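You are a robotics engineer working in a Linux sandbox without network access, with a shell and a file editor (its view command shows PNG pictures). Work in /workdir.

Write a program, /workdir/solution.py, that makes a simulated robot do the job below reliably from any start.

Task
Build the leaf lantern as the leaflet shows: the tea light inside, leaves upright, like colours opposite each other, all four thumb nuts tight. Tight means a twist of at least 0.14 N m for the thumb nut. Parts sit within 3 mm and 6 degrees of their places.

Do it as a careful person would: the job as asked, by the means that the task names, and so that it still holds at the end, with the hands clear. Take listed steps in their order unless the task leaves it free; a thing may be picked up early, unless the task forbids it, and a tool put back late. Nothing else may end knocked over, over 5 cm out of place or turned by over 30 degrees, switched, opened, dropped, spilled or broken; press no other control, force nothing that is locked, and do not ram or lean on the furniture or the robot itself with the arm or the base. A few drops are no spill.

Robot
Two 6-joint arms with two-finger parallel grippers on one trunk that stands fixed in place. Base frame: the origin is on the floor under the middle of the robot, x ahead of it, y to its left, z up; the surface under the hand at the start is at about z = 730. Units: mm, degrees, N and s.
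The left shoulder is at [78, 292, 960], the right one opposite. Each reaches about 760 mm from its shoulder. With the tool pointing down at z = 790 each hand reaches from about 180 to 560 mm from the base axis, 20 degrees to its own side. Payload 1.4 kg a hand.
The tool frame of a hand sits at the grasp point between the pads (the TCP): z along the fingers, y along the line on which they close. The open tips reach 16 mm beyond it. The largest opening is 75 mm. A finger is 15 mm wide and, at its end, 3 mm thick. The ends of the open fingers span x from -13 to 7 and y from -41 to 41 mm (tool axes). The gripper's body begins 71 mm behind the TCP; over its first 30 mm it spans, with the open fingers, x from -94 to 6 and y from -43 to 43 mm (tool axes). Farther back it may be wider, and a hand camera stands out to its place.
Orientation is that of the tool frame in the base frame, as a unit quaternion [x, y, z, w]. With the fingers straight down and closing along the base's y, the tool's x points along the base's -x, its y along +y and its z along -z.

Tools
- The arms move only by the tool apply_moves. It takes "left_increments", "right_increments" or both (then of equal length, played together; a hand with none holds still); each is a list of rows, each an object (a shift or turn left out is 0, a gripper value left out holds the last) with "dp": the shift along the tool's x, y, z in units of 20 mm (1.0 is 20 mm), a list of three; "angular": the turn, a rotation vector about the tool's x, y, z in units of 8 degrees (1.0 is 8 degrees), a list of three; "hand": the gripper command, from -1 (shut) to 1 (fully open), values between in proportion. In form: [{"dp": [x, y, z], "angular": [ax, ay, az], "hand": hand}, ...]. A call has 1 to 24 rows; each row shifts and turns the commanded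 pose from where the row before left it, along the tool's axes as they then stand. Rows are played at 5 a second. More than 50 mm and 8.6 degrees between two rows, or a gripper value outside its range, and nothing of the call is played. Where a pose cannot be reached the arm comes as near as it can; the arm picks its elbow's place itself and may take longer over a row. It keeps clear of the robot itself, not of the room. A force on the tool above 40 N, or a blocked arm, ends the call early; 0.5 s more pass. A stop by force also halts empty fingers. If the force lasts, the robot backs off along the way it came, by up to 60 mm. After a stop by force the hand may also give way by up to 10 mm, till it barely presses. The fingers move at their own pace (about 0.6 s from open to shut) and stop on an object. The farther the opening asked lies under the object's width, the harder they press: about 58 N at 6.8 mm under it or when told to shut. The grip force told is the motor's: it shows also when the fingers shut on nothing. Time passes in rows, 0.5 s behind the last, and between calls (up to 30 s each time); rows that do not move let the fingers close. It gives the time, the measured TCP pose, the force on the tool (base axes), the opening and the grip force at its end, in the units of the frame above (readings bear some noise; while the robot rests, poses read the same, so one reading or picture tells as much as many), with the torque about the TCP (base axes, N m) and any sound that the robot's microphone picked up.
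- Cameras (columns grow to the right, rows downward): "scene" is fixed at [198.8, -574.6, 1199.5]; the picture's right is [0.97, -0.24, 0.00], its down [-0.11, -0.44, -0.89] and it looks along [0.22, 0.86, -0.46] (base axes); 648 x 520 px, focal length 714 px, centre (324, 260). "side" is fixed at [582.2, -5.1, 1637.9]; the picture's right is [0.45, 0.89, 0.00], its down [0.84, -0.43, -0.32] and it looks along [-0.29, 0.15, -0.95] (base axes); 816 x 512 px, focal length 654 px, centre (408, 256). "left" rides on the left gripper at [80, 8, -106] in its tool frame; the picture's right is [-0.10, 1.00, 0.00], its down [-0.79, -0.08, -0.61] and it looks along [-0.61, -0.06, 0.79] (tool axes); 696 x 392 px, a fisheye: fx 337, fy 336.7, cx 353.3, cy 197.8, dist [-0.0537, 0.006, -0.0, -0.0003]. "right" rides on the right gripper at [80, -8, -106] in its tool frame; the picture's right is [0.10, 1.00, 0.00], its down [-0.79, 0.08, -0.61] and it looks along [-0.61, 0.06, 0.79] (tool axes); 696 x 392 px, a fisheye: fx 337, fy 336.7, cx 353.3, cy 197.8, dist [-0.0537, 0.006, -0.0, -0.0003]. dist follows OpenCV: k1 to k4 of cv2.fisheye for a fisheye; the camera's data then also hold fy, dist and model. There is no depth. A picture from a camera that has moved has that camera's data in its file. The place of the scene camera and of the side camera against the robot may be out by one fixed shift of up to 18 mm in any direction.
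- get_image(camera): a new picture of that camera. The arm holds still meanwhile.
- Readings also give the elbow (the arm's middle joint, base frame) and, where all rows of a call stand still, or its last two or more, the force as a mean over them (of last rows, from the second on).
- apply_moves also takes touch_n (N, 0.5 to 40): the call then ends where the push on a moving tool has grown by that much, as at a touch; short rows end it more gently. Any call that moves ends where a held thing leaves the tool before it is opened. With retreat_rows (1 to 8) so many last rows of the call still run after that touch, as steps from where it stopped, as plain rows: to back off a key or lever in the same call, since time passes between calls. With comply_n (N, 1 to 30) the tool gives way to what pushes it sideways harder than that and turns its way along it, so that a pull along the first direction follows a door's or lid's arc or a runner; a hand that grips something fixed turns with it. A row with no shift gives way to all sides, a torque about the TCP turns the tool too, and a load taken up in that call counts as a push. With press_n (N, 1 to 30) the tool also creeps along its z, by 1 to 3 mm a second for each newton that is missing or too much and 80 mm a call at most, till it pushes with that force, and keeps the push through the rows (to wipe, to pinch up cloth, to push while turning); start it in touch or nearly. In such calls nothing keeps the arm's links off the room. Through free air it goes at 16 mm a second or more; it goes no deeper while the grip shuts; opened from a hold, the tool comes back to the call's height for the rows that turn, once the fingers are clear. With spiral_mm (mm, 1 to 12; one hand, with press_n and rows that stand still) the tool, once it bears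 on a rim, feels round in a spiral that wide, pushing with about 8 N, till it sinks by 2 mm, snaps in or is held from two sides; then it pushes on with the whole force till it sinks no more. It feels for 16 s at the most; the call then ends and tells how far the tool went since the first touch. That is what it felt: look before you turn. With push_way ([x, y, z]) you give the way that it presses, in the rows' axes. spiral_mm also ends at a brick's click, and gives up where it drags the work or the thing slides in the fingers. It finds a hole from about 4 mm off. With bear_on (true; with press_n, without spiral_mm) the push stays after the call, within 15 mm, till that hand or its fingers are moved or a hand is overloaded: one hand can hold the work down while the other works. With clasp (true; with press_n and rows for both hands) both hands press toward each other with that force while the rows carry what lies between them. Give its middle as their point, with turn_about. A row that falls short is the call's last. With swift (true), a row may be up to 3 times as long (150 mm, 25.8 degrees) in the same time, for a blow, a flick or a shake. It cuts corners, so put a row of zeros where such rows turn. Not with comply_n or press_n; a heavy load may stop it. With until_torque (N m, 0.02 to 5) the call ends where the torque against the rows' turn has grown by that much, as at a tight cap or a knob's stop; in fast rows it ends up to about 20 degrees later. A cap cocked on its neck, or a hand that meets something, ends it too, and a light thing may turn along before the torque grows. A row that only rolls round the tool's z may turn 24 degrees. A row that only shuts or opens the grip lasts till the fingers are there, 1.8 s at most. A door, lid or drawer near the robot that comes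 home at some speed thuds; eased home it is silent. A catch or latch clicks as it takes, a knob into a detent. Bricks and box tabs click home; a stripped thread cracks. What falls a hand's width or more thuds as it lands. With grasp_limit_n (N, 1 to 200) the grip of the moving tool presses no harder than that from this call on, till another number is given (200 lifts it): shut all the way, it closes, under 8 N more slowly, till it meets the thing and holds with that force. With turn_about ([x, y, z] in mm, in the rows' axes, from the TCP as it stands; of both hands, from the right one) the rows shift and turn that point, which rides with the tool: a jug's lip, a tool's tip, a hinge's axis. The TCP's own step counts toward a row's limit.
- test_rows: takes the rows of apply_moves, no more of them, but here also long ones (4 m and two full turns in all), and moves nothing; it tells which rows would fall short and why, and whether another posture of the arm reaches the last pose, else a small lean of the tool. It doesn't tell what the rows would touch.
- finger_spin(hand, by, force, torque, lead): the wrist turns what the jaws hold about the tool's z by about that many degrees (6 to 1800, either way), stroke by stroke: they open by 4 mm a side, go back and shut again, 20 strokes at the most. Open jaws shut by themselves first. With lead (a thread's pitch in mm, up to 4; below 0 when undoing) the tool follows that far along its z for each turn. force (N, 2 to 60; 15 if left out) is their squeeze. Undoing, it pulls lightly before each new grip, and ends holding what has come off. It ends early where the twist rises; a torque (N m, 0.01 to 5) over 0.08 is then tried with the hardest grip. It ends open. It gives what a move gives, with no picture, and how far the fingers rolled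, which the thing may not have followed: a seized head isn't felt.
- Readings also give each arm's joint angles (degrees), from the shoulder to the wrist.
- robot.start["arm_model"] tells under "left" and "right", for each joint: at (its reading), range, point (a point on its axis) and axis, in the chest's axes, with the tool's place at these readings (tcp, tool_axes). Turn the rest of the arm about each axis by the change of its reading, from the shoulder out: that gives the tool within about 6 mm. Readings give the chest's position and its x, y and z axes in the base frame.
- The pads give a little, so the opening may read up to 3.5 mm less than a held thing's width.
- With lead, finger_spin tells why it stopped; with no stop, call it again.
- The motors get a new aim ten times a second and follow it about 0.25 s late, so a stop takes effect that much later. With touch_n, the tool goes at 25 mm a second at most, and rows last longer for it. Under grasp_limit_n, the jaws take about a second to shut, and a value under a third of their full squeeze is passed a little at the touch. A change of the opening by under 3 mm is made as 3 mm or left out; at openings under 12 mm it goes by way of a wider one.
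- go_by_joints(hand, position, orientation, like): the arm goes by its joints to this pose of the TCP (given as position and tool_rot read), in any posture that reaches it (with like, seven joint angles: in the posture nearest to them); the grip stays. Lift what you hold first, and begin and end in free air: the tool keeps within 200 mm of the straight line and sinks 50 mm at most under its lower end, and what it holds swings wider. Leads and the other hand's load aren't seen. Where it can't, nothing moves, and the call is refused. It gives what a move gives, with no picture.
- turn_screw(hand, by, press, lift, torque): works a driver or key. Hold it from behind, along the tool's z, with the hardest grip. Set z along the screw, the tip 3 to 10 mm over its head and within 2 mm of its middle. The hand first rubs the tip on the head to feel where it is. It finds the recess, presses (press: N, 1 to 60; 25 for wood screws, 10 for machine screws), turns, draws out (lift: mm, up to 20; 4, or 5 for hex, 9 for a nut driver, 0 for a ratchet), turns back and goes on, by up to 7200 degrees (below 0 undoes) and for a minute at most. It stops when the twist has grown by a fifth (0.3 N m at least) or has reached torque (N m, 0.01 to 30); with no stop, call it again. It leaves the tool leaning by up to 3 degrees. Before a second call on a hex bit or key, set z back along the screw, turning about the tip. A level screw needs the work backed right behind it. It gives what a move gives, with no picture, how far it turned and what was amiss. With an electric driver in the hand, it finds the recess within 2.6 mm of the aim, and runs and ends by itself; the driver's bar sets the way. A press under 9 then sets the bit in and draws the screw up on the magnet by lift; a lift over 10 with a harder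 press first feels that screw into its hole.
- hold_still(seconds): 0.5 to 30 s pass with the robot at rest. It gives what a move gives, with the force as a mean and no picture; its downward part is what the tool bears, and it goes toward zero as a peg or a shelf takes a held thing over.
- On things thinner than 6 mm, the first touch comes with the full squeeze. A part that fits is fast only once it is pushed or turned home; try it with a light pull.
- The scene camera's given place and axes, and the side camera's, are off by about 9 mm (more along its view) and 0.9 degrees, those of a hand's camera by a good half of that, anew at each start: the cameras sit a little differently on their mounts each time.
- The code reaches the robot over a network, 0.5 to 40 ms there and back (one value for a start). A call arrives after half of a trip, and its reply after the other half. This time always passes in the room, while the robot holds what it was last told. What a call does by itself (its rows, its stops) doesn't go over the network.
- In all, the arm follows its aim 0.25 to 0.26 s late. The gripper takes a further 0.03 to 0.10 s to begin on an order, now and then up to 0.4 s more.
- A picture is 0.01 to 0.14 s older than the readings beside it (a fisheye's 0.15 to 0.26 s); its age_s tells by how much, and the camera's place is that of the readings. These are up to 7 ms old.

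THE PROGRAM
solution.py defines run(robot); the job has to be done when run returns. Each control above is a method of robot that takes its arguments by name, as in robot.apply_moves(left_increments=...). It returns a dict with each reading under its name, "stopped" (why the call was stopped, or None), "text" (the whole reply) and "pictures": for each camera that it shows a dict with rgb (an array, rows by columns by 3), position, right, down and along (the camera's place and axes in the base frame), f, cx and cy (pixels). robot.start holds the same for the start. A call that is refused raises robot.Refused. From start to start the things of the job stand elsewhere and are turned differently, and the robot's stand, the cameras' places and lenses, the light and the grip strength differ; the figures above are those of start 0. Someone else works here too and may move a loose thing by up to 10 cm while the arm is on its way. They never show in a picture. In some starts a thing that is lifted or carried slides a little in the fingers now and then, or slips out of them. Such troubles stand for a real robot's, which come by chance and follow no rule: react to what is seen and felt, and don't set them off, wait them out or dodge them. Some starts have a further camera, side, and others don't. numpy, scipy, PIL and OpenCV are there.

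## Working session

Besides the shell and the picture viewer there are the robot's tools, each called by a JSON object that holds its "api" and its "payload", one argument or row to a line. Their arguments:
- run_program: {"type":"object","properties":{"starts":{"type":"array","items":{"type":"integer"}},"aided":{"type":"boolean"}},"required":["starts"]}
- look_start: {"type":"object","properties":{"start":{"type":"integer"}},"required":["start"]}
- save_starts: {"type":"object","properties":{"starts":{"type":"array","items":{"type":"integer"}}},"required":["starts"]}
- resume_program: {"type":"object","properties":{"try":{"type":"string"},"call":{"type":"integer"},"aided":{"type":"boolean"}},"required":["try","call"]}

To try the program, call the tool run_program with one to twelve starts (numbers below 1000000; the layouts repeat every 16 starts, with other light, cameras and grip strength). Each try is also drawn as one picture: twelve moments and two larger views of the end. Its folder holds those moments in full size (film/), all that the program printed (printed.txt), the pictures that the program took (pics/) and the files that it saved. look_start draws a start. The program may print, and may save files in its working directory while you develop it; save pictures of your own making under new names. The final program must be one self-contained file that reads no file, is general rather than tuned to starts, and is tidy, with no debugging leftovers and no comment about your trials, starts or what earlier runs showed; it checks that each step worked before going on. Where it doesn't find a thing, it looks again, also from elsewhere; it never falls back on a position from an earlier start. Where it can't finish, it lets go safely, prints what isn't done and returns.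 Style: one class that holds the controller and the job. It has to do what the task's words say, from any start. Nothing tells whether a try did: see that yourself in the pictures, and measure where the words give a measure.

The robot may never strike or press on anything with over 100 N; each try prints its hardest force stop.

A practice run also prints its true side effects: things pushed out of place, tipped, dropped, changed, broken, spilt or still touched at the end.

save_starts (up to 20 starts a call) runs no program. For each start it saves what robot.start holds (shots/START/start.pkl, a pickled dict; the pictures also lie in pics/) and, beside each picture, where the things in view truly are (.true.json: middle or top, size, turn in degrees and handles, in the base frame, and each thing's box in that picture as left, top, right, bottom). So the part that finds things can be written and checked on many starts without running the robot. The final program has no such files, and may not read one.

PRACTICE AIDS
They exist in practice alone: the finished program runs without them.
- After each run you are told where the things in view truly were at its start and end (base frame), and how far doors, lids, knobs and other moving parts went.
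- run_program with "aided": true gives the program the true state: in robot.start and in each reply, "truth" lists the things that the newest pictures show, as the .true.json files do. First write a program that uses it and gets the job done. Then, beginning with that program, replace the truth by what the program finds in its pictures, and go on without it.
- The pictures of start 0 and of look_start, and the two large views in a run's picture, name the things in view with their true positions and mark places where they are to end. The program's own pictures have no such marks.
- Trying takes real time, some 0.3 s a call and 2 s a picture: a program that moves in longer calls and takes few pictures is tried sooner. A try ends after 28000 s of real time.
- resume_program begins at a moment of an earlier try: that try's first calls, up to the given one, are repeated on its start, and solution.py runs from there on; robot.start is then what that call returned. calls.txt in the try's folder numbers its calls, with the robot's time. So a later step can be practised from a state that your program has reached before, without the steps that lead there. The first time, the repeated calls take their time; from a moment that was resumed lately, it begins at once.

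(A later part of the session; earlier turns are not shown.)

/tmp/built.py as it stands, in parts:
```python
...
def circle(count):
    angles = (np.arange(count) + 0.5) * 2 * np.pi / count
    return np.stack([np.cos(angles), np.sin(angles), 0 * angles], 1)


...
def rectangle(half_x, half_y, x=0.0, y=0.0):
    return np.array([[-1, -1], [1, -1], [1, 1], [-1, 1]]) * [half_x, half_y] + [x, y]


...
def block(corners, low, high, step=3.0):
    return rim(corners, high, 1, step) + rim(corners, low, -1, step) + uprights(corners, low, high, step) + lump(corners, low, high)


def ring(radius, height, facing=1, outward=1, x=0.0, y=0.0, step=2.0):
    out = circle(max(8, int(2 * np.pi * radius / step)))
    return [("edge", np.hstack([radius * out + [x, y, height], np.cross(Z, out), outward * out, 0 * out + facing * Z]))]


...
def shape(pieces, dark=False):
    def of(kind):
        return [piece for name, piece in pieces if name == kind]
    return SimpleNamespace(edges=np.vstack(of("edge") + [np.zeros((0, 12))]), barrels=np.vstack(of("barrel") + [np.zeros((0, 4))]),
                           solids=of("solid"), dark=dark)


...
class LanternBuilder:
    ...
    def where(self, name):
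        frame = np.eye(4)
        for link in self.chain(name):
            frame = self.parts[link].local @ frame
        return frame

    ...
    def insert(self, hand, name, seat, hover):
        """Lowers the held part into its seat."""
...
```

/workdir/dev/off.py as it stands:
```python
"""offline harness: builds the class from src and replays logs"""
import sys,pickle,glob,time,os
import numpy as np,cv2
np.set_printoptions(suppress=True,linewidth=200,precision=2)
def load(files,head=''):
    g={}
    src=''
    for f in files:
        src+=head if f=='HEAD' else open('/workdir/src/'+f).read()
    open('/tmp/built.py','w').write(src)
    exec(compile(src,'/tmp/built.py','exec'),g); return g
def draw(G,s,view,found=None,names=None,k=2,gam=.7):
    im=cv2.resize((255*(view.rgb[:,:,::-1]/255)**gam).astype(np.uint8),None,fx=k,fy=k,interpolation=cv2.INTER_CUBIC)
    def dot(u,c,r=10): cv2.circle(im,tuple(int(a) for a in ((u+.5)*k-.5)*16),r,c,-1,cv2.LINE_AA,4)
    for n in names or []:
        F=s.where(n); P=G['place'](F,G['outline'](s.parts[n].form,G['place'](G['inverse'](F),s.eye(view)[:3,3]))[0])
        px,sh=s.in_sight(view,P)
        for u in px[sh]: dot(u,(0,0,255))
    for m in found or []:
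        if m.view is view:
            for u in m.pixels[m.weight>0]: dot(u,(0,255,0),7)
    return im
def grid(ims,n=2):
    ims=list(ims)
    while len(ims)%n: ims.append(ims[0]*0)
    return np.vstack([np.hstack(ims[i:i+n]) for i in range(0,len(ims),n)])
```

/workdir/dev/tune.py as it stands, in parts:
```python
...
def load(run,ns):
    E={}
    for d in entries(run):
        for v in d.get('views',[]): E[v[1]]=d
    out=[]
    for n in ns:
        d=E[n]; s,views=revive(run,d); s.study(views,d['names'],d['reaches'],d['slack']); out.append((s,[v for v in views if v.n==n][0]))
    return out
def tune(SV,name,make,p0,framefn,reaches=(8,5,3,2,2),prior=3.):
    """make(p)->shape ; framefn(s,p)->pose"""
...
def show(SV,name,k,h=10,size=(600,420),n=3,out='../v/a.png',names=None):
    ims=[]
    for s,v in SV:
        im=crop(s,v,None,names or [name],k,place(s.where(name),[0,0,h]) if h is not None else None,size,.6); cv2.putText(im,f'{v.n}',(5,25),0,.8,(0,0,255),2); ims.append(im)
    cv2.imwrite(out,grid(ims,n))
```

```bash
cd /workdir; cat src/g_plan.py src/h_handle.py dev/devmix.py dev/xlib.py dev/x3.py dev/mk.sh dev/lg.sh dev/rp.py dev/tune.py
```

```text
    # ------------------------------------------------------------------------ choosing how to take a part

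    def strain(self, hand, goal, rise, opening, skylines):
        """How awkward it is to come down to this pose from rise mm above; infinite where that can't be done."""
        goals = [shifted(goal, height * Z) for height in (rise, 0)]
        joints = [joints_of(hand, self.reading_for(hand, step, 1)) for step in goals]
        margin = min(margin for _, margin in joints)
        if margin < 4:
            return np.inf
        tight, wide = (self.headroom(gripper_skin(opening), goals, skyline) for skyline in skylines)
        platform = inverse(self.where("platform"))
        blind = hidden(self.parts["platform"].form, (platform @ goals[0] @ self.arms[hand].mount)[:3, 3], place(platform, [goal[:3, 3]]), 0)
        if tight < 0.5:
            return np.inf
        across = max(0, 40 - SIDE[hand] * (inverse(self.arms[hand].stand) @ goal)[1, 3]) / 25
        return max(0, 30 - margin) / 4 + abs(joints[1][0][5]) / 40 + across + 4 * (wide < 0.5) + 8 * blind[0]

    def plan(self, name, seat, rise, grips=None, hands=HANDS):
        """The hand and the grip that best take the part from where it is down to the seat from rise mm above."""
        kind, skylines = kind_of(name), [self.skyline(margin, [name]) for margin in (1, 6)]
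        best = SimpleNamespace(cost=np.inf)
        for cost, grip in sorted(grips or kind.grips, key=lambda entry: entry[0]):
            for hand in hands:
                total, turns = cost, []
                for frame, height, opening in ((self.where(name), kind.lift, kind.opening), (seat, rise, kind.release)):
                    if total < best.cost:
                        strains = [self.strain(hand, frame @ spin @ grip, height, opening, skylines) for spin in kind.turns]
                        total += min(strains)
                        turns.append(kind.turns[np.argmin(strains)])
                if total < best.cost:
                    best = SimpleNamespace(cost=total, hand=hand, grip=turns[0] @ grip, turn=turns[1] @ inverse(turns[0]))
        return best if best.cost < np.inf else None

    def lookout(self, hand, work):
        """A pose from which the hand can watch the lantern, across the line of sight of the other one at work there."""
        skylines, best = [self.skyline(margin) for margin in (8, 15)], (np.inf, None)
        sight = unit((work[0] @ self.arms[OTHER[hand]].mount)[:2, 2])
        for distance in (190, 220, 260):
            for bearing in SIDE[hand] * np.arange(60, 166, 15):
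                way = turn(Z * bearing) @ X
                goal = pointing(self.where("base")[:3, 3] + distance * way + (130 + 0.35 * distance) * Z, bearing + 180, 30)
                cost = distance / 15 + 12 * (way[:2] @ sight) ** 2 - 3 * (length(goal[:3, 3] - self.where(hand)[:3, 3]) < 12)
                cost += self.strain(hand, goal, 0, 75, skylines)
                if cost < best[0] and self.gap(hand, [goal], work) > 30:
                    best = (cost, goal)
        return best[1]

    # ------------------------------------------------------------------------ taking and putting

    def stand_by(self, hand, work):
        """Sets the hand to watch the lantern, if there is a place for it clear of the other one's work."""
        goal = self.lookout(hand, work)
        if goal is not None:
            if length(twist_between(goal, self.where(hand))) > 12:
                self.travel(hand, goal, 75)
            self.arms[hand].watching = True

    def watch(self, hand, name, reaches=(6, 3, 2), give=1.0):
        """A look at the part and at the lantern. Returns whether the part is seen where it is thought to be."""
        built = [other for other in self.parts if "base" in self.chain(other)]
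        near = length((self.where(name) - self.where("base"))[:2, 3]) < 120
        hands = [hand, OTHER[hand]] if near and self.arms[OTHER[hand]].watching else [hand]
        self.look(hands, [name, *(other for other in built if other != name)], reaches, {name: give * np.array(self.parts[name].slack)})
        return self.parts[name].support > 0.45

    def steer(self, hand, goal, within=0.5):
        """Short moves until the readings put the hand at the goal. Returns whether any was needed."""
        for count in range(5):
            error = twist_between(goal, self.where(hand))
            if length(error[:3] * np.sqrt(1 - 0.85 * goal[2, :3] ** 2)) < within and length(error[3:]) < 1.2 * within:
                break
            self.correct(hand, goal, 0.8 if length(error) < 4 else 1.0)
        return count > 0

    def pick(self, hand, name, grip):
        """Grips the part where it is seen, and lifts it."""
        kind, part, arm = kind_of(name), self.parts[name], self.arms[hand]
        self.make_room(hand, [self.where(name) @ grip])
        self.travel(hand, shifted(self.where(name) @ grip, 45 * Z), kind.opening)
        for height, give, reaches in ((45, 3, (12, 6, 3, 2)), (20, 1, (6, 3, 2))):
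            if height < 45:
                self.correct(hand, shifted(self.where(name) @ grip, height * Z))
            if not self.watch(hand, name, reaches, give):
                self.lose(name)
                raise self.Trouble(f"the {kind.title} is not where it was")
        self.correct(hand, self.where(name) @ grip, pace=12)
        self.watch(hand, name)
        self.steer(hand, self.where(name) @ grip, 1.0)
        self.set_opening(hand, 0)
        if abs(self.width(hand) - kind.width) > min(3, 0.6 * kind.width):
            raise self.Trouble(f"the fingers did not close on the {kind.title}")
        part.rest = None
        self.watch(hand, name)
        self.attach(name, hand)
        part.slack, arm.load, arm.held_width = IN_GRIP, name, self.width(hand)
        self.go(hand, shifted(self.where(hand), kind.lift * Z), pace=15)
        self.watch(hand, name, give=2)

    def offset(self, name, seat):
        return twist_between(seat, self.where(name))

    def line_up(self, hand, name, seat, height, within=0.5):
        """Brings the held part, by sight, to this height over the seat (a function that gives its pose)."""
        for attempt in range(4):
            if not self.steer(hand, seat() @ pose(height * Z) @ inverse(self.parts[name].local), within) and attempt:
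                break
            self.watch(hand, name)

    def let_go(self, hand, name, parent):
        """Opens the fingers, sees where the part stays, and draws the hand out."""
        self.arms[hand].load = None
        self.set_opening(hand, kind_of(name).release)
        self.attach(name, parent)
        self.parts[name].slack = SEATED if parent else FLAT
        self.watch(hand, name)
        self.back_off(hand)

    def back_off(self, hand):
        """Raises the hand until it is clear of everything, or as far as it reaches."""
        here, bulk, skyline = self.where(hand), self.bulk(hand, self.width(hand)), self.skyline(10, floor=28)
        for height in range(0, 160, 5):
            if self.headroom(bulk, [shifted(here, height * Z)], skyline) > 10 or self.reach(hand, [shifted(here, (height + 5) * Z)]) < 2:
                break
        if height:
            self.go(hand, shifted(here, height * Z), pace=20)

    def insert(self, hand, name, seat, hover):
        """Lowers the held part into its seat."""
        kind, part = kind_of(name), self.parts[name]

        def over(height):
            return seat() @ pose(height * Z) @ inverse(part.local)
        self.make_room(hand, [over(0)])
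        self.travel(hand, over(hover))
        if not self.arms[OTHER[hand]].watching:
            self.stand_by(OTHER[hand], [over(0), over(hover)])
        self.watch(hand, name, (10, 6, 3, 2), 3)
        for trial in [(0, 0, 0), (0, 0, 0), *(0.8 * circle(5))]:
            self.line_up(hand, name, lambda: seat() @ pose(trial), kind.entry + 3)
            push = self.offset(name, seat())[2] - max(kind.entry - 6, -2)
            self.run_rows(hand, [shifted(self.arms[hand].aim, -push * Z)], pace=3)
            self.watch(hand, name)
            if self.offset(name, seat())[2] < max(kind.entry - 3, 1.5):
                break
            self.go(hand, over(kind.entry + 5))
        else:
            raise self.Trouble(f"the {kind.title} does not go in")
        for height in (80, 45, 18, 6, -2):
            if height < kind.entry - 8:
                self.correct(hand, over(height), pace=8 if height > 0 else 3)
                self.watch(hand, name)


# ======== dev only
import pickle, time, copy
np.set_printoptions(suppress=True,linewidth=220,precision=2)
LOG=open('log.txt','a') if __name__!='off' else None
def log(*a):
    if LOG: print(*a,file=LOG,flush=True)
class Spy:
    def __init__(s,robot): s._r=robot; s.n=0; s.start=robot.start; s.Refused=robot.Refused; s.truth=robot.start.get('truth')
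    def __getattr__(s,k):
        f=getattr(s._r,k)
        def g(**kw):
            r=f(**kw); s.n+=1
            if r.get('truth'): s.truth=r['truth']
            if k!='get_image':
                h='left' if ('left_increments' in kw or kw.get('hand')=='left') else 'right'
                o={a:b for a,b in kw.items() if 'increments' not in a}
                log(f'  #{s.n}',k,h,len(kw.get(h+'_increments',[])),o,'t',r.get('clock'),'w',r.get(h+'_grip_width'),'F',r.get(h+'_force'),'T',r.get(h+'_torque'),(r.get('stopped') or '')[:260],{a:b for a,b in r.items() if a not in s.start and 'mean' not in a and 'allow' not in a and a!='truth' and 'stopped' not in a } or '')
            return r
        return g
class Dev(LanternBuilder):
    def state(s):
        return dict(parts={n:{k:v for k,v in vars(p).items() if k!='form'} for n,p in s.parts.items()},arms=s.arms,reply={k:v for k,v in s.reply.items() if k not in('pictures','text','truth')},
                    rest={k:v for k,v in vars(s).items() if k not in('parts','arms','reply','robot')})
    def restore(s,st):
        forms=dict(boar=board_shape,base=base_shape,post=post_shape,pane=pane_shape,roof=roof_shape,nut=nut_shape,ligh=light_shape,dome=dome_shape)
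        forms['room']=room_shape; forms['plat']=platform_shape
        s.arms=st['arms']; s.reply=st['reply']; s.parts={}; vars(s).update(st['rest'])
        for n,p in st['parts'].items():
            s.parts[n]=SimpleNamespace(**p,form=gripper_shape(s.arms[n].opening) if n in HANDS else forms[n[:4].rstrip('0123')]())
    def keep(s,tag,**kw):
        with open('states.pkl','ab') as f: pickle.dump(dict(tag=tag,n=s.robot.n,state=s.state(),**kw),f)
    def run_rows(s,hand,aims,*a,**k):
        A=s.arms[hand]; b=(A.aim,s.reading(hand))
        try: super().run_rows(hand,aims,*a,**k)
        finally:
            with open('moves.pkl','ab') as f: pickle.dump((s.robot.n,hand,*b,A.aim,s.reading(hand),s.reply[hand+'_force'],s.reply[hand+'_joint angles']),f)
    def snap(s,hand):
        v=super().snap(hand); v.n=s.robot.n; return v
    def study(s,views,names,reaches=(6,3,2),slack=None):
        if LOG: s.keep('study',views=[(v.hand,v.n,{k:x for k,x in v.lens.items() if k!='rgb'}) for v in views],names=names,reaches=reaches,slack=slack)
        b={n:s.parts[n].local for n in s.parts}
        f=super().study(views,names,reaches,slack)
        log('   look',[(v.hand,v.n) for v in views],'board %.2f'%s.parts['board'].support,*[f'{v.hand} {twist_between(b[v.hand],s.parts[v.hand].local)}' for v in views],
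            *['| %s %.2f/%d %s'%(n,s.parts[n].support,s.parts[n].marks,twist_between(b[n],s.parts[n].local)) for n in names if s.parts[n].marks>5])
        return f
    def resume(s,run,n):
        f=open(f'/workdir/runs/{run}/states.pkl','rb')
        while True:
            d=pickle.load(f)
            if d['tag']=='mark' and d['n']==n: break
        s.restore(d['state']); s.robot.n=n
        for a in s.arms.values(): vars(a).setdefault('watching',False)
        pass; s.note(s.robot.start)
    def mark(s,t=''):
        s.keep('mark'); log('== MARK',s.robot.n,t); print(t,s.robot.n,end='; ')

def brief(a):
    if isinstance(a,np.ndarray) and a.shape==(4,4): return f'<{a[:3,3]} z{a[:3,2]} yaw {yaw_of(a):.0f}>'
    if isinstance(a,SimpleNamespace) and hasattr(a,'cost'): return '{'+' '.join(f'{k}={brief(v)}' for k,v in vars(a).items())+'}'
    if isinstance(a,(list,tuple)): return '['+' '.join(brief(x) for x in a[:6])+']'
    if callable(a) or isinstance(a,SimpleNamespace): return '.'
    if isinstance(a,float): return '%.2f'%a
    return str(a)[:80]
def trace(name,pre=True,post=False):
    f=getattr(LanternBuilder,name,None)
    if f is None: return
    def g(s,*a,**k):
        if pre: log('>>',name,*map(brief,a),*[f'{x}={brief(y)}' for x,y in k.items()])
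        t=time.time(); r=f(s,*a,**k)
        if post: log('<<',name,*([] if pre else [x for x in a if isinstance(x,str)]),brief(r),'%.1fs'%(time.time()-t))
        return r
    setattr(Dev,name,g)
for n in 'pick insert let_go line_up lose put screw_on install search move_base recover'.split(): trace(n)
for n in 'plan offset lookout'.split(): trace(n,False,True)
def guarded(fn):
    def run(robot):
        s=Dev(Spy(robot)); t=time.time()
        try: fn(s)
        except Exception as e:
            import traceback; log(traceback.format_exc()); print('EXC',s.robot.n,repr(e)[:200])
        print('%.0f s real, %.0f cpu'%(time.time()-t,time.process_time()))
    return run

PARK={'left':pointing([270,420,960]),'right':pointing([270,-420,960])}
def survey(s):
    for h in HANDS: s.run_rows(h,[PARK[h]],75)
    for h in HANDS:
        sg=SIDE[h]; shots=[]
        for T in (pointing([310,sg*150,950],-sg*10,12),pointing([340,sg*110,930],-sg*35,20),pointing([350,sg*30,940],sg*5,8)):
            s.run_rows(h,[T]); shots.append((s.reply,s.snap(h)))
        log('cal',s.calibrate_camera(h,[v for _,v in shots]))
        for r,v in shots:
            s.note(r)
            if 'board' not in s.parts:
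                sc,B=s.spot_board(v); log('board',sc,B[:3,3],yaw_of(B)); s.move_origin(B); s.lay_out_kit()
            log('lock',s.lock_on(v),s.arms[h].offsets,twist_between(np.eye(4),inverse(s.arms[h].stand)))
        for T in (pointing([20,sg*70,190],-sg*85,15),pointing([-10,sg*20,170],-sg*45,10),pointing([-20,0,190],sg*20,20)):
            if s.reach(h,[T])>5: s.go(h,T); s.look([h],['base'],(10,6,3,2))
        s.run_rows(h,[PARK[h]])
def from_truth(s):
    s.add('platform',platform_shape(),s.arms['right'].stand)
    tr=s.robot.start['truth']; P=[t['centre'] for t in tr if t['name']=='grooved post']
    o=np.array([P[0][0]+50,min(p[1] for p in P)-150,739]); k=0; s.origin=o
    for t in tr:
        p=np.r_[(t['centre']-o)[:2],0]
        if t['name']=='thumb nut': s.add(f'nut{k}',nut_shape(),upright(p),slack=FLAT*[1,1,1,1,1,.01]); k+=1
        for n,m,f in(('battery tea light','light',light_shape),('lantern dome','dome',dome_shape)):
            if t['name']==n: s.add(m,f(),upright(p),slack=FLAT*[1,1,1,1,1,.01])
        if t['name']=='lantern roof': s.add('roof',roof_shape(),upright(p,t['yaw']),slack=FLAT)

def lose(s,name): s.attach(name,None)
LanternBuilder.lose=lose
SIDES=[((50,0),90),((0,50),0),((0,-50),0),((-50,0),90)]
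SEATS={'light':upright([0,0,12]),'roof':upright([0,0,111]),'dome':upright([0,0,111+ROOF_HEIGHT-DOME_PLUG])}
for k,c in enumerate((1,2,0,3)): SEATS[f'post{k}']=upright([*CORNERS[c],SEAT])
for k in range(4): SEATS[f'pane{k}']=upright([*SIDES[k][0],SEAT],SIDES[k][1])
def do(s,name):
    k=kind_of(name); hover=120 if name=='light' else k.entry+10
    P=s.plan(name,s.where('base')@SEATS[name],hover)
    if P is None: return print('noplan',name,end='; ')
    seat=lambda: s.where('base')@SEATS[name]@P.turn
    work=[seat()@pose(z*Z)@P.grip for z in(0,hover/2,hover)]; o=OTHER[P.hand]
    s.arms[o].watching=False; s.stand_by(o,work+[shifted(s.where(name)@P.grip,z*Z) for z in(0,60)]); s.pick(P.hand,name,P.grip)
    s.insert(P.hand,name,seat,hover); s.offset(name,seat()); s.let_go(P.hand,name,'base'); s.offset(name,seat()); s.parts[name].rest=SEATS[name]@P.turn; s.mark(name)

@guarded
def run(s):
    survey(s); from_truth(s); s.mark('surveyed')
    for n in ['light']+[f'post{k}' for k in range(4)]+[f'pane{k}' for k in range(4)]+['roof']: do(s,n)
    for h in HANDS: s.park(h)
    s.mark('end')
#!/bin/sh
# usage: mk.sh [dev experiment file]   (no argument: clean build)
cd /workdir
if [ -n "$1" ]; then cat $(ls src/[a-y]*.py | sort) dev/devmix.py "$@" > solution.py; else cat $(ls src/*.py | sort) > solution.py; fi
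python -m py_compile solution.py
#!/bin/sh
# lg.sh RUN FROM TO : compact log between call numbers
awk -v a=$2 -v b=$3 '/^  #/{n=substr($1,2)+0} n>=a&&n<=b' /workdir/runs/$1*/log.txt | sed -E 's/apply_moves //; s/ \{\} / /; s/\[ +/[/g; s/ +/ /g; s/-?0\. /0 /g; s/-?0\.\]/0]/g; s/ T \[[^]]*\]//' | cut -c1-${4:-230}
"""replay looks: rp.py RUN OUT n[,zoom[,name]] ..."""
from off import *
import types
def build():
    src=''.join(open(f).read() for f in sorted(glob.glob('/workdir/src/[a-y]*.py')))+open('/workdir/dev/devmix.py').read()
    open('/tmp/built.py','w').write(src); g={'__name__':'off'}; exec(compile(src,'/tmp/built.py','exec'),g); return g
G=build(); globals().update({k:v for k,v in G.items() if k[0]!='_' and k not in('log',)})
def rundir(run): return sorted(glob.glob(f'/workdir/runs/{run}*'))[-1]
def entries(run):
    f=open(rundir(run)+'/states.pkl','rb')
    while True:
        try: yield pickle.load(f)
        except (EOFError,pickle.UnpicklingError): return
def picfile(run,n):
    R=rundir(run); calls=[int(l.split()[0]) for l in open(R+'/calls.txt') if 'get_image' in l]
    pics=sorted([f for f in glob.glob(R+'/pics/*.png') if not os.path.basename(f).startswith('000_')],key=lambda f:int(os.path.basename(f).split('_')[0]))
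    return dict(zip(calls[::-1],pics[::-1]))[n]
def revive(run,d):
    s=Dev.__new__(Dev); s.restore(d['state']); views=[]
    for h,n,lens in d.get('views',[]):
        v=s.develop(h,dict(lens,rgb=cv2.imread(picfile(run,n))[:,:,::-1])); v.n=n; views.append(v)
    return s,views
def crop(s,v,found,names,k,centre=None,size=(700,440),gam=.6):
    im=draw(G,s,v,found,names,k,gam)
    if centre is None: return im
    u=(project(v.lens,place(inverse(s.eye(v)),centre))+.5)*k
    return cv2.getRectSubPix(im,size,(float(u[0]),float(u[1])))
if __name__=='__main__':
    run=sys.argv[1]; ims=[]; E={}
    for d in entries(run):
        for v in d.get('views',[]): E[v[1]]=d
    for a in sys.argv[3:]:
        a=a.split(','); n=min(k for k in E if k>=int(a[0])); d=E[n]; s,views=revive(run,d)
        f=s.study(views,d['names'],d['reaches'],d['slack']); v=[v for v in views if v.n==n][0]
        k=float(a[1]) if len(a)>1 else 1
        c=place(s.where(a[2]),[0,0,float(a[3]) if len(a)>3 else 10]) if len(a)>2 else None
        im=crop(s,v,f if k>1.5 else None,[] if len(a)>4 else ['board']+d['names'],k,c)
        if c is None: im=cv2.resize(im,(700,440)) if k==1 else im
        cv2.putText(im,str(n),(5,25),0,.8,(0,0,255),2); ims.append(im)
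    cv2.imwrite(sys.argv[2],grid(ims,2 if ims[0].shape[1]<800 else 1))
from rp import *
def load(run,ns):
    E={}
    for d in entries(run):
        for v in d.get('views',[]): E[v[1]]=d
    out=[]
    for n in ns:
        d=E[n]; s,views=revive(run,d); s.study(views,d['names'],d['reaches'],d['slack']); out.append((s,[v for v in views if v.n==n][0]))
    return out
def tune(SV,name,make,p0,framefn,reaches=(8,5,3,2,2),prior=3.):
    """make(p)->shape ; framefn(s,p)->pose"""
    p=np.array(p0,float)
    for reach in reaches:
        N=np.eye(len(p))/prior**2; g=N@(p-p0); tot=0; good=0
        for s,v in SV:
            def setp(q): 
                s.add(name,make(q),framefn(s,q))
            def pts(q):
                setp(q); F=s.where(name); return place(F,outline(s.parts[name].form,place(inverse(F),s.eye(v)[:3,3]))[0])
            P=pts(p); D=[]
            for k in range(len(p)):
                Q=pts(p+1e-5*np.eye(len(p))[k]); D.append((Q-P)/1e-5 if Q.shape==P.shape else P*0)
            setp(p); m=s.match(v,[name],reach)
            if m is None: continue
            W=place(s.where(name),m.local); idx=cKDTree(P).query(W)[1]
            pr=lambda W: ((project(v.lens,place(inverse(s.eye(v)),W))-m.pixels)*m.across).sum(1)
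            e=pr(W); J=np.stack([(pr(W+1e-3*d[idx])-e)/1e-3 for d in D],1); tol=max(.5,reach/4)
            w=m.weight/(1+(e/tol)**2)**1.5/(1.5*tol)**2; N+=J.T@(J*w[:,None]); g+=J.T@(w*e); tot+=len(e); good+=((abs(e)<1)&(m.weight>0)).sum()
        p=p-np.linalg.solve(N,g)
    print(name,p,'+-',np.sqrt(np.diag(np.linalg.inv(N))),good,tot); return p
def show(SV,name,k,h=10,size=(600,420),n=3,out='../v/a.png',names=None):
    ims=[]
    for s,v in SV:
        im=crop(s,v,None,names or [name],k,place(s.where(name),[0,0,h]) if h is not None else None,size,.6); cv2.putText(im,f'{v.n}',(5,25),0,.8,(0,0,255),2); ims.append(im)
    cv2.imwrite(out,grid(ims,n))
```

```bash
cd /workdir; sh dev/lg.sh 014_start30 502 520 260; echo; sh dev/lg.sh 014_start6 460 470 260; echo; sh dev/lg.sh 014_start30 61 120 200
```

```text
 #502 right 3 t 405.4 w 14.0 F [0.2, -0.3, -0.4] 
<< offset pane3 [-2.41 0.19 -0.6 0.04 1. -0.65] 0.0s
== MARK 502 pane3
<< plan roof {cost=0.99 hand=left grip=<[-1.69 -1.69 25.8 ] z[0.24 0.24 -0.94] yaw -135> turn=<[0 0 0] z[0 0 1.] yaw -90>} 0.1s
<< lookout right <[-78.3 -134.67 197.66] z[0.35 0.35 -0.87] yaw -135> 0.1s
 #503 right 8 t 407.8 w 75.1 F [1.1, 0.4, 0.6] 
>> pick left roof <[-1.69 -1.69 25.8 ] z[0.24 0.24 -0.94] yaw -135>
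 #504 left 16 t 411.6 w 61.6 F [-0.2, 0.3, 1.8] 
 look [('left', 505)] board 1.00 left [0.02 -2.12 -0.09 0.25 0.09 0.06] | roof 0.80/211 [0.03 -0.32 0.01 0 0 0.23] | base 1.00/63 [-0.87 -1.01 0 0 0 -0.24] | post0 0.83/9 [-0.02 -0.03 0.56 -0.03 0.07 -0.75] | pane0 0.96/9 [0 0.04 0.23 -0.06 -0.01 0.2 ] | post1
 #506 left 2 t 412.7 w 61.6 F [0.1, 1.1, 0.6] 
 look [('left', 507)] board 1.00 left [-0.26 -0.88 -0.36 0.05 -0.01 0.12] | roof 0.76/207 [0.02 -0.08 0 0 0 -0.02] | base 1.00/52 [0.07 -0.33 0 0 0 0.04] | pane0 1.00/6 [0 0.04 0.04 -0.04 0.04 0.07] | post1 0.98/48 [0 0.05 0.06 -0.07 0.04 0.01] | pane1 0.78/9 
 #508 left 3 t 413.9 w 61.6 F [-0.6, -0.2, 0.7] 
 look [('left', 509)] board 1.00 left [0.54 -0.25 0.04 0.07 0.12 0.01] | roof 0.75/210 [-0.16 -0.26 0 0 0 -0.03] | base 1.00/46 [-0.07 -0.48 0 0 0 0.06] | post1 1.00/27 [-0.09 -0.02 -0.58 -0.01 0.01 0.09]
 #510 left 2 t 415.0 w 61.6 F [0.5, -1.1, 0.1] 
 #511 left 2 t 415.9 w 61.6 F [-0.6, -0.1, 0.3] 
 #512 left 1 t 417.3 w 49.4 F [1.1, -0.1, 0.3] 
Traceback (most recent call last):
 File "solution.py", line 1147, in run
 try: fn(s)
 ~~^^^
 File "solution.py", line 1198, in run
 for n in ['light']+[f'post{k}' for k in range(4)]+[f'pane{k}' for k in range(4)]+['roof']: do(s,n)
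 ~~^^^^^
 File "solution.py", line 1192, in do
 s.arms[o].watching=False; s.stand_by(o,work+[shifted(s.where(name)@P.grip,z*Z) for z in(0,60)]); s.pick(P.hand,name,P.grip)
 ~~~~~~^^^^^^^^^^^^^^^^^^^^
 File "solution.py", line 1138, in g
 t=time.time(); r=f(s,*a,**k)
 ~^^^^^^^^^^
 File "solution.py", line 1007, in pick
 raise self.Trouble(f"the fingers did not close on the {kind.title}")
<run_path>.LanternBuilder.Trouble: the fingers did not close on the roof


 #460 right 3 t 379.8 w 14.1 F [-0.6, 0.5, -0.6] 
<< offset pane3 [0 0.32 -2.05 0.18 -0.62 -0.33] 0.0s
== MARK 460 pane3
<< plan roof {cost=3.42 hand=left grip=<[1.2 2.07 25.8 ] z[-0.17 -0.3 -0.94] yaw 60> turn=<[0 0 0] z[0 0 1.] yaw 90>} 0.2s
<< lookout right <[-78.62 -134.76 197.67] z[0.35 0.35 -0.87] yaw -135> 0.1s
 #461 right 8 t 382.4 w 74.7 F [0.1, 0.8, 1.9] 
>> pick left roof <[1.2 2.07 25.8 ] z[-0.17 -0.3 -0.94] yaw 60>
 #462 left 13 t 385.6 w 62.2 F [-1.2, -0.4, 1.0] 
 look [('left', 463)] board 0.99 left [-0.59 -0.78 -0.44 0 -0.04 -0.03] | roof 0.81/212 [-0.31 -0.3 -0.01 0.01 0 -0.03] | base 0.96/88 [-0.54 -0.87 0 0 0 -0.35] | post0 1.00/8 [0.11 -0.16 0.04 0.23 -0.05 -0.83] | pane1 0.85/20 [0 -0.04 0.09 0.05 -0.07 0.26] | 
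 #464 left 2 t 386.7 w 62.2 F [-0.5, -0.3, 0.2] 
 look [('left', 465)] board 0.97 left [-0.64 -1.46 -0.26 0.11 -0.05 0.11] | roof 0.80/207 [0.11 0 0 0 0 0 ] | base 1.00/80 [-0.02 -0.29 0 0 0 0.02] | post2 1.00/30 [-0.02 -0.01 -0.22 -0.02 0 -0.06] | post3 0.30/64 [-0.01 0.01 -0.09 0.01 -0.01 -0.02]
 #466 left 3 t 388.0 w 62.2 F [-0.3, -0.1, 1.4] 
 look [('left', 467)] board 0.98 left [0.26 0.11 -0.33 -0.02 0.06 -0.08] | roof 0.81/209 [-0.22 0.21 0 0 0 0.06] | base 1.00/61 [0.08 -0.22 0 0 0 0.01] | pane1 0.96/26 [0 0.03 0.52 -0.02 -0.02 0.01] | post2 1.00/23 [0 0.02 0.01 0.03 0 0.01] | post3 0.33/64 [-0
 #468 left 1 t 389.6 w 51.1 F [0.1, 0.8, 1.7] 
Traceback (most recent call last):
 File "solution.py", line 1147, in run
 try: fn(s)
 ~~^^^
 File "solution.py", line 1198, in run
 for n in ['light']+[f'post{k}' for k in range(4)]+[f'pane{k}' for k in range(4)]+['roof']: do(s,n)
 ~~^^^^^
 File "solution.py", line 1192, in do
 s.arms[o].watching=False; s.stand_by(o,work+[shifted(s.where(name)@P.grip,z*Z) for z in(0,60)]); s.pick(P.hand,name,P.grip)
 ~~~~~~^^^^^^^^^^^^^^^^^^^^
 File "solution.py", line 1138, in g
 t=time.time(); r=f(s,*a,**k)
 ~^^^^^^^^^^
 File "solution.py", line 1007, in pick
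 raise self.Trouble(f"the fingers did not close on the {kind.title}")
<run_path>.LanternBuilder.Trouble: the fingers did not close on the roof


 #61 left 3 t 73.0 w 40.8 F [-0.5, -0.7, -1.2] 
<< offset light [-0.8 -1.11 1.23 -0.79 0.27 0.05] 0.0s
== MARK 61 light
<< plan post0 {cost=7.63 hand=left grip=<[0 3.5 76.06] z[0 -0.5 -0.87] yaw 90> turn=<[0 0 0] z[0 0 1.] yaw 90>} 0.2s
<< lookout right <[-1.48 -212.33 208.02] z[0.13 0.48 -0.87] yaw -105> 0.1s
 #62 right 6 t 75.1 w 75.1 F [-1.1, -0.8, -1.0] 
>> pick left post0 <[0 3.5 76.06] z[0 -0.5 -0.87] yaw 90>
 #63 left 16 t 79.1 w 34.8 F [-1.5, 0.2, -0.8] 
 look [('left', 64)] board 0.97 left [-0.42 -0.35 0.35 -0.04 -0.01 0.15] | post0 0.71/71 [0.68 -0.7 0.05 0.17 -0.11 -0.24] | base 0.86/249 [-0.02 -1.48 0 0 0 0.02] | light 1.00/31 [0.84 1.13 -1.39 0.8
 #65 left 2 t 80.1 w 34.8 F [0.2, 0.3, 1.2] 
 look [('left', 66)] board 0.98 left [-0.48 0.07 0.06 -0.02 -0.04 0.02] | post0 0.65/67 [-0.56 0.38 -0.04 -0.1 0.03 -0.29] | base 0.87/229 [-0.45 -0.23 0 0 0 -0.15] | light 0.97/32 [0.04 -0.05 0.02 -0
 #67 left 3 t 81.3 w 34.8 F [0.0, 0.4, 0.5] 
 look [('left', 68)] board 0.98 left [-0.62 -0.92 0.86 0.15 0.04 0.12] | post0 0.76/57 [0 0.13 0 -0.02 -0.17 -0.22] | base 0.89/212 [-0.23 -0.43 0 0 0 0.02] | light 1.00/32 [-0.13 0.09 0.09 -0.06 0.04
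 #69 left 2 t 82.4 w 34.8 F [0.1, -0.4, 0.2] 
 #70 left 2 t 83.3 w 34.8 F [0.3, -0.9, -1.4] 
 #71 left 1 t 84.2 w 19.2 F [-0.9, 0.5, -0.9] 
 look [('left', 72)] board 0.98 left [0.05 0.13 0.06 -0.03 0.02 -0.02] | post0 0.49/59 [0.11 -0.14 0 0.03 0.1 0.4 ] | base 0.90/238 [0.04 0.09 0 0 0 0.08] | light 1.00/32 [0.06 -0.05 -0.03 0.02 -0.03 
 #73 left 4 t 85.7 w 19.2 F [1.0, -0.3, -0.1] 
 look [('left', 74)] board 0.97 left [-0.04 -0.45 0.39 0.08 0.05 0 ] | post0 0.83/74 [-0.25 -0.1 0.52 -0.14 0.36 0.14] | base 0.88/293 [0.14 0.38 0 0 0 0.01] | light 0.97/31 [0.03 -0.03 -0.01 0.08 -0.
>> insert left post0 . 125.00
 #75 left 16 t 89.6 w 19.2 F [-3.7, 3.4, -0.8] 
 look [('left', 76), ('right', 77)] board 0.94 left [1.2 0.53 -0.55 -0.1 0.2 0.02] right [-0.25 0 0.12 0.05 -0.01 0 ] | post0 0.87/123 [0.03 -0.3 -0.03 -0.16 0 0.26] | base 0.73/302 [0.36 2.07 0 0 0 0
>> line_up left post0 . 118.00
 #78 left 2 t 90.7 w 19.2 F [1.9, -2.3, 1.0] 
 #79 left 2 t 91.7 w 19.2 F [0.8, -1.3, -0.1] 
 #80 left 2 t 92.6 w 19.2 F [-1.4, 1.2, -0.6] 
 #81 left 2 t 93.5 w 19.2 F [1.8, -1.2, -0.6] 
 #82 left 2 t 94.5 w 19.2 F [1.8, -1.5, 0.4] 
 look [('left', 83), ('right', 84)] board 0.96 left [0.46 -0.11 0.3 0.02 0.09 0.02] right [-0.26 0.27 0.07 0.03 0.01 -0.04] | post0 0.85/123 [0.06 -0.33 -0.21 -0.05 -0.09 -0.17] | base 0.74/311 [-0.2 
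 #85 left 2 t 95.6 w 19.2 F [1.2, -1.4, 0.9] 
 #86 left 2 t 96.5 w 19.2 F [-0.6, 2.0, -0.7] 
 #87 left 2 t 97.4 w 19.2 F [-0.8, 1.5, 0.5] 
 #88 left 2 t 98.4 w 19.2 F [-1.9, 2.3, -0.8] 
 look [('left', 89), ('right', 90)] board 0.97 left [-0.06 0.38 0.21 -0.03 0.03 -0.02] right [-0.16 0.12 0.06 0.01 0.01 -0.01] | post0 0.89/124 [0.03 0.11 0.06 0.13 -0.03 -0.1 ] | base 0.75/311 [0.02 
<< offset post0 [0.59 -0.03 118.23 0.25 -0.19 0.25] 0.0s
 #91 left 5 t 100.1 w 19.2 F [2.8, -2.6, 0.7] 
 look [('left', 92), ('right', 93)] board 0.95 left [0.16 0.12 0.13 -0.02 0.02 0.04] right [-0.1 0.12 0.02 0.01 0.01 0 ] | post0 0.87/122 [0.01 0.04 0.03 0.04 -0.01 -0.06] | base 0.74/314 [-0.06 0 0 0
<< offset post0 [0.67 0.54 106.74 0.5 -0.33 0.2 ] 0.0s
 #94 left 5 t 101.7 w 19.2 F [2.2, -1.6, -0.3] 
 look [('left', 95), ('right', 96)] board 0.95 left [0.33 0.06 0.22 0 0.04 0.02] right [-0.03 0.05 0 0.01 0.01 0.02] | post0 0.92/124 [0.01 -0.12 -0.08 -0.04 -0.06 -0.16] | base 0.77/356 [0.15 -0.07 0
 #97 left 6 t 103.6 w 19.2 F [-0.6, 1.4, -0.1] 
 look [('left', 98), ('right', 99)] board 0.91 left [0.23 -0.2 -0.01 0.03 -0.01 0 ] right [0.01 0 0.01 0.01 0 0.02] | post0 0.89/129 [0.01 0.07 0.06 -0.08 0.03 -0.02] | base 0.77/359 [0.05 -0.01 0 0 0
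 #100 left 5 t 105.3 w 19.2 F [0.0, 0.1, 0.1] 
 look [('left', 101), ('right', 102)] board 0.98 left [0.02 -0.4 -0.21 0.08 -0.01 0.01] right [0.12 0.03 0.02 0.01 0.01 0.02] | post0 0.88/136 [0.02 0.02 0 -0.01 -0.02 -0.06] | base 0.77/319 [-0.02 -0
 #103 left 3 t 106.6 w 19.2 F [-0.1, 0.9, 1.1] 
 look [('left', 104), ('right', 105)] board 0.93 left [0.5 -0.62 -0.07 0.09 0.01 0.05] right [0.06 0.01 0.02 0.01 0.01 0 ] | post0 0.80/132 [0.07 -0.19 0.02 -0.11 -0.06 0.02] | base 0.76/320 [-0.03 0.
 #106 left 5 t 108.3 w 19.2 F [-1.4, 2.1, 3.5] 
 look [('left', 107), ('right', 108)] board 0.91 left [-0.31 -0.26 -0.23 0.06 -0.04 0 ] right [0.05 0.06 0.02 0.01 0.01 0 ] | post0 0.81/113 [-0.04 0.1 0.01 -0.02 0.04 -0.01] | base 0.74/318 [0.04 -0.
<< offset post0 [-0.47 0.08 0.13 0.01 0.14 -0.17] 0.0s
>> let_go left post0 base
 #109 left 1 t 109.8 w 30.2 F [-0.3, 0.2, 0.0] 
 look [('left', 110), ('right', 111)] board 0.98 left [0.47 0.05 0.09 0.02 0.07 0.03] right [0.07 -0.01 0.04 0.01 0.01 0 ] | post0 0.89/116 [0.07 0.29 -0.27 -0.18 0.01 -0.13] | base 0.75/320 [0.01 -0.
 #112 left 4 t 111.3 w 30.2 F [0.1, 0.2, -1.6] 
<< offset post0 [-0.78 0.17 0.51 -0.31 0.25 -0.33] 0.0s
== MARK 112 post0
<< plan post1 {cost=2.21 hand=left grip=<[-1.81 0 76.76] z[0.26 0 -0.97] yaw 180> turn=<[0 0 0] z[0 0 1.] yaw 0>} 0.0s
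<< lookout right <[-1.67 -212.11 208.03] z[0.13 0.48 -0.87] yaw -105> 0.1s
>> pick left post1 <[-1.81 0 76.76] z[0.26 0 -0.97] yaw 180>
 #113 left 21 t 116.5 w 35.1 F [-1.0, -0.4, 0.3] 
 look [('left', 114)] board 0.99 left [-0.72 -1.05 -0.06 0.05 -0.14 0.15] | post1 0.78/86 [-0.06 0.06 0.04 -0.03 0.16 -0.59] | base 0.74/266 [0.48 -1.02 0 0 0 -0.05] | post0 0.95/64 [0.52 0.07 -0.4 0.
 #115 left 2 t 117.5 w 35.1 F [0.2, -1.0, 0.6] 
 look [('left', 116)] board 1.00 left [-0.31 -0.62 0.06 -0.06 -0.08 0.02] | post1 0.82/88 [0.35 -0.06 -0.03 -0.03 -0.1 0.06] | base 0.56/258 [0.17 -0.28 0 0 0 -0.03] | post0 0.96/66 [-0.03 0.02 0.05 0
 #117 left 3 t 118.7 w 35.1 F [-0.1, -0.6, 0.9] 
 look [('left', 118)] board 1.00 left [-0.37 -0.16 0.15 -0.08 -0.04 -0.03] | post1 0.89/89 [0.15 -0.17 0.01 0 0.09 0.19] | base 0.70/242 [0.01 -0.06 0 0 0 0.02] | post0 0.95/67 [0.02 -0.01 0.01 0.03 0
 #119 left 1 t 119.8 w 19.2 F [-0.5, 0.1, 0.3] 
 look [('left', 120)] board 1.00 left [-0.21 0.16 0.04 -0.05 0.06 -0.12] | post1 0.68/88 [0.29 0.28 0.01 -0.17 0.1 0.54] | base 0.70/274 [-0.02 -0.19 0 0 0 -0.01] | post0 0.96/67 [0.03 -0.03 -0.02 -0.
```

```bash
cd /workdir/dev; python rp.py 014_start30 ../v/a.png 505,3,roof,10,n 507,3,roof,10 509,3,roof,10,n 509,3,roof,10
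```

```text
(no output)
```

View /workdir/v/a.png

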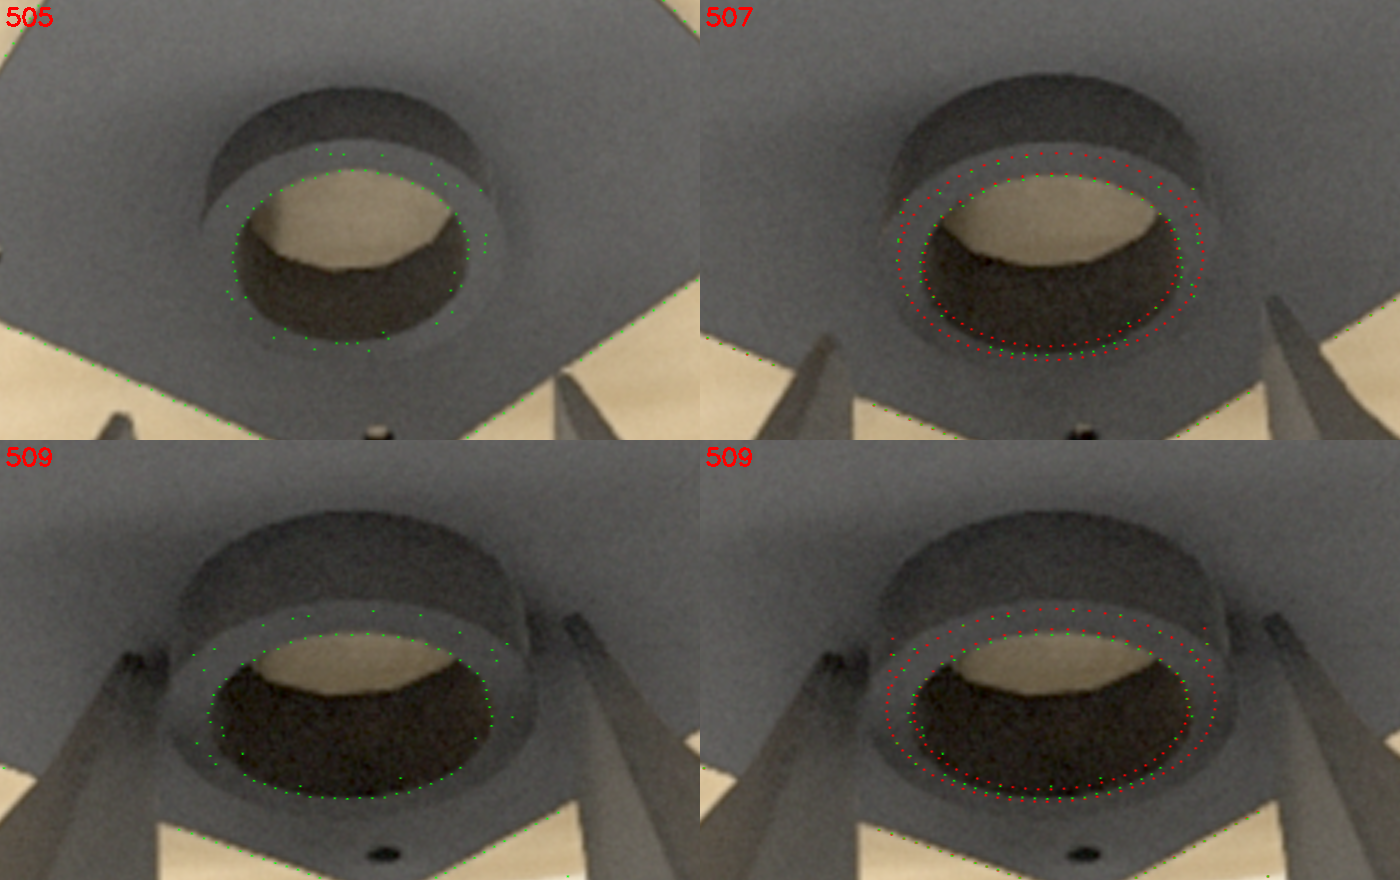

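```bash
cd /workdir/dev; cat > /tmp/t.py <<'E'
import sys; sys.path.insert(0,'/workdir/dev')
from tune import *
SV=load('014_start30',[505,507,509])+load('014_start6',[463,465,467])
tune(SV,'x',lambda p: shape(ring(p[0],p[1],outward=-1)),[19.5,20.],lambda s,p:s.where('roof'))
def mk(p):
    out=circle(80); 
    return shape(ring(p[0],p[1])+[('edge',np.hstack([p[0]*out+[0,0,5.7],np.cross(Z,out),out,out]))])
tune(SV,'x',mk,[25.8,20.],lambda s,p:s.where('roof'))
show(SV,'x',2.5,size=(450,330))
E
python /tmp/t.py; python - <<'E'
import json
for t in json.load(open('/workdir/shots/0/pics/000_side.true.json')) if True else []:
    print({k:v for k,v in t.items() if k not in('box',)}) if isinstance(t,dict) else print(t)
E
```

```text
x [19.5 20. ] +- [3. 3.] 0 0
x [26.01 21.92] +- [0.02 0.04] 582 684
time_s
things
```

View /workdir/v/a.png

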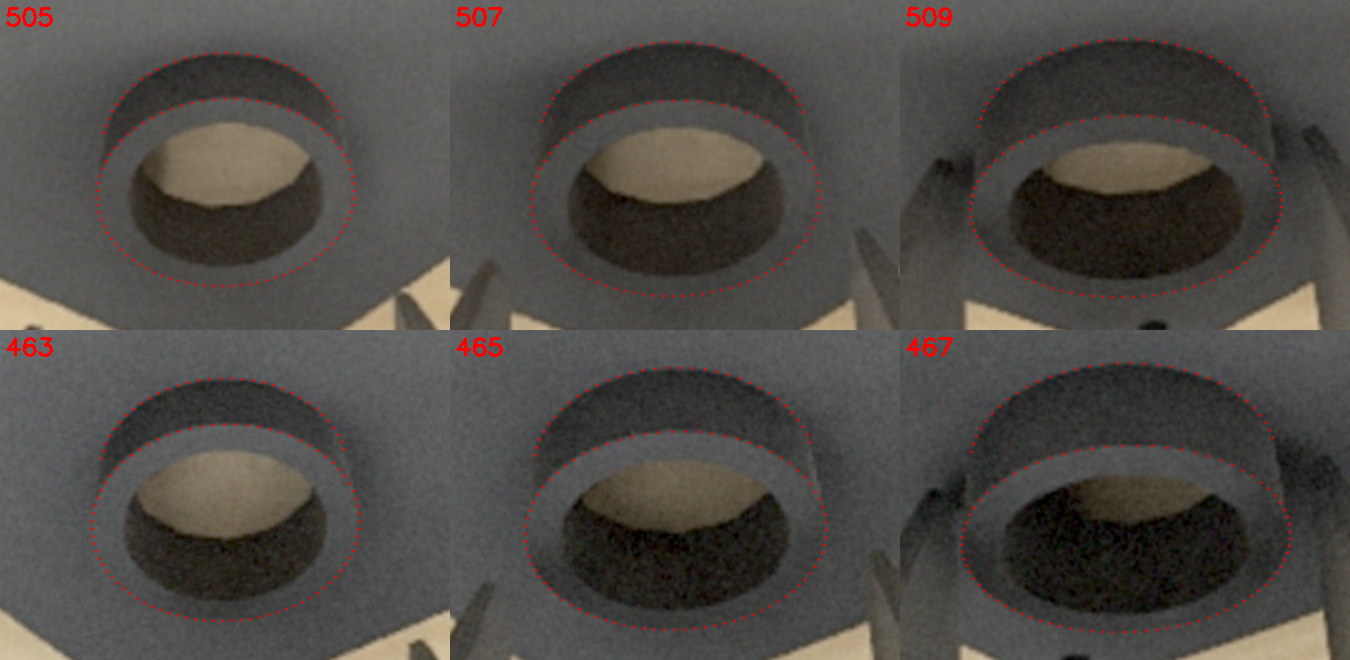

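```bash
cd /workdir/dev; cat > /tmp/t.py <<'E'
import sys; sys.path.insert(0,'/workdir/dev')
from tune import *
SV=load('014_start30',[505,507,509])+load('014_start6',[463,465,467])
for s,v in SV: s.parts['roof'].form=shape([])
tune(SV,'x',lambda p: shape(ring(p[0],p[1],outward=-1)),[19.5,22.],lambda s,p:s.where('roof'),(5,3,2,2))
tune(SV,'x',lambda p: shape(block(rectangle(p[0],p[0]),0,p[1])[:8],dark=True),[66,5.7],lambda s,p:s.where('roof'),(3,2,2))
E
python /tmp/t.py; python - <<'E'
import json
for t in json.load(open('/workdir/shots/0/pics/000_side.true.json'))['things']:
    print({k:v for k,v in t.items() if k not in('box',)})
E
```

```text
x [19.89 21.84] +- [0.03 0.04] 359 372
x [66.01  5.69] +- [0.02 0.03] 833 1057
{'name': 'battery tea light', 'centre': [293.0, -74.0, 755.0], 'size': [37.0, 37.0, 33.0], 'yaw': 100.0, 'tilt': 0, 'foot_top_z': [739.0, 772.0]}
{'name': 'grooved post', 'centre': [300.0, 437.0, 789.0], 'size': [20.0, 20.0, 100.0], 'yaw': -90.0, 'tilt': 0, 'foot_top_z': [739.0, 839.0]}
{'name': 'lantern pane', 'centre': [343.0, -113.0, 788.0], 'size': [86.0, 3.0, 98.0], 'yaw': -90.0, 'tilt': 2, 'foot_top_z': [739.0, 837.0]}
{'name': 'grooved post', 'centre': [300.0, 382.0, 789.0], 'size': [20.0, 20.0, 100.0], 'yaw': -90.0, 'tilt': 0, 'foot_top_z': [739.0, 839.0]}
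{'name': 'lantern pane', 'centre': [433.0, -113.0, 788.0], 'size': [86.0, 3.0, 98.0], 'yaw': -90.0, 'tilt': 2, 'foot_top_z': [739.0, 837.0]}
{'name': 'grooved post', 'centre': [300.0, 327.0, 789.0], 'size': [20.0, 20.0, 100.0], 'yaw': -90.0, 'tilt': 0, 'foot_top_z': [739.0, 839.0]}
{'name': 'lantern pane', 'centre': [478.0, -113.0, 788.0], 'size': [86.0, 3.0, 98.0], 'yaw': -90.0, 'tilt': 2, 'foot_top_z': [739.0, 837.0]}
{'name': 'grooved post', 'centre': [300.0, 272.0, 789.0], 'size': [20.0, 20.0, 100.0], 'yaw': -90.0, 'tilt': 0, 'foot_top_z': [739.0, 839.0]}
{'name': 'lantern pane', 'centre': [388.0, -113.0, 788.0], 'size': [86.0, 3.0, 98.0], 'yaw': -90.0, 'tilt': 2, 'foot_top_z': [739.0, 837.0]}
{'name': 'lantern roof', 'centre': [422.0, 301.0, 750.0], 'size': [132.0, 132.0, 21.0], 'yaw': 138.0, 'tilt': 0, 'foot_top_z': [739.0, 761.0]}
{'name': 'lantern dome', 'centre': [190.0, 109.0, 757.0], 'size': [58.0, 58.0, 37.0], 'yaw': 77.0, 'tilt': 0, 'foot_top_z': [739.0, 776.0]}
{'name': 'thumb nut', 'centre': [251.0, 66.0, 746.0], 'size': [22.0, 22.0, 14.0], 'yaw': -65.0, 'tilt': 0, 'foot_top_z': [739.0, 753.0]}
{'name': 'thumb nut', 'centre': [290.0, 24.0, 746.0], 'size': [22.0, 22.0, 14.0], 'yaw': 5.0, 'tilt': 0, 'foot_top_z': [739.0, 753.0]}
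{'name': 'thumb nut', 'centre': [288.0, 148.0, 746.0], 'size': [22.0, 22.0, 14.0], 'yaw': 158.0, 'tilt': 0, 'foot_top_z': [739.0, 753.0]}
{'name': 'thumb nut', 'centre': [293.0, 106.0, 746.0], 'size': [22.0, 22.0, 14.0], 'yaw': -101.0, 'tilt': 0, 'foot_top_z': [739.0, 753.0]}
{'name': 'lantern work board', 'centre': [350.0, 122.0, 745.0], 'size': [720.0, 350.0, 31.0], 'yaw': -90.0, 'tilt': 0, 'foot_top_z': [730.0, 761.0]}
```

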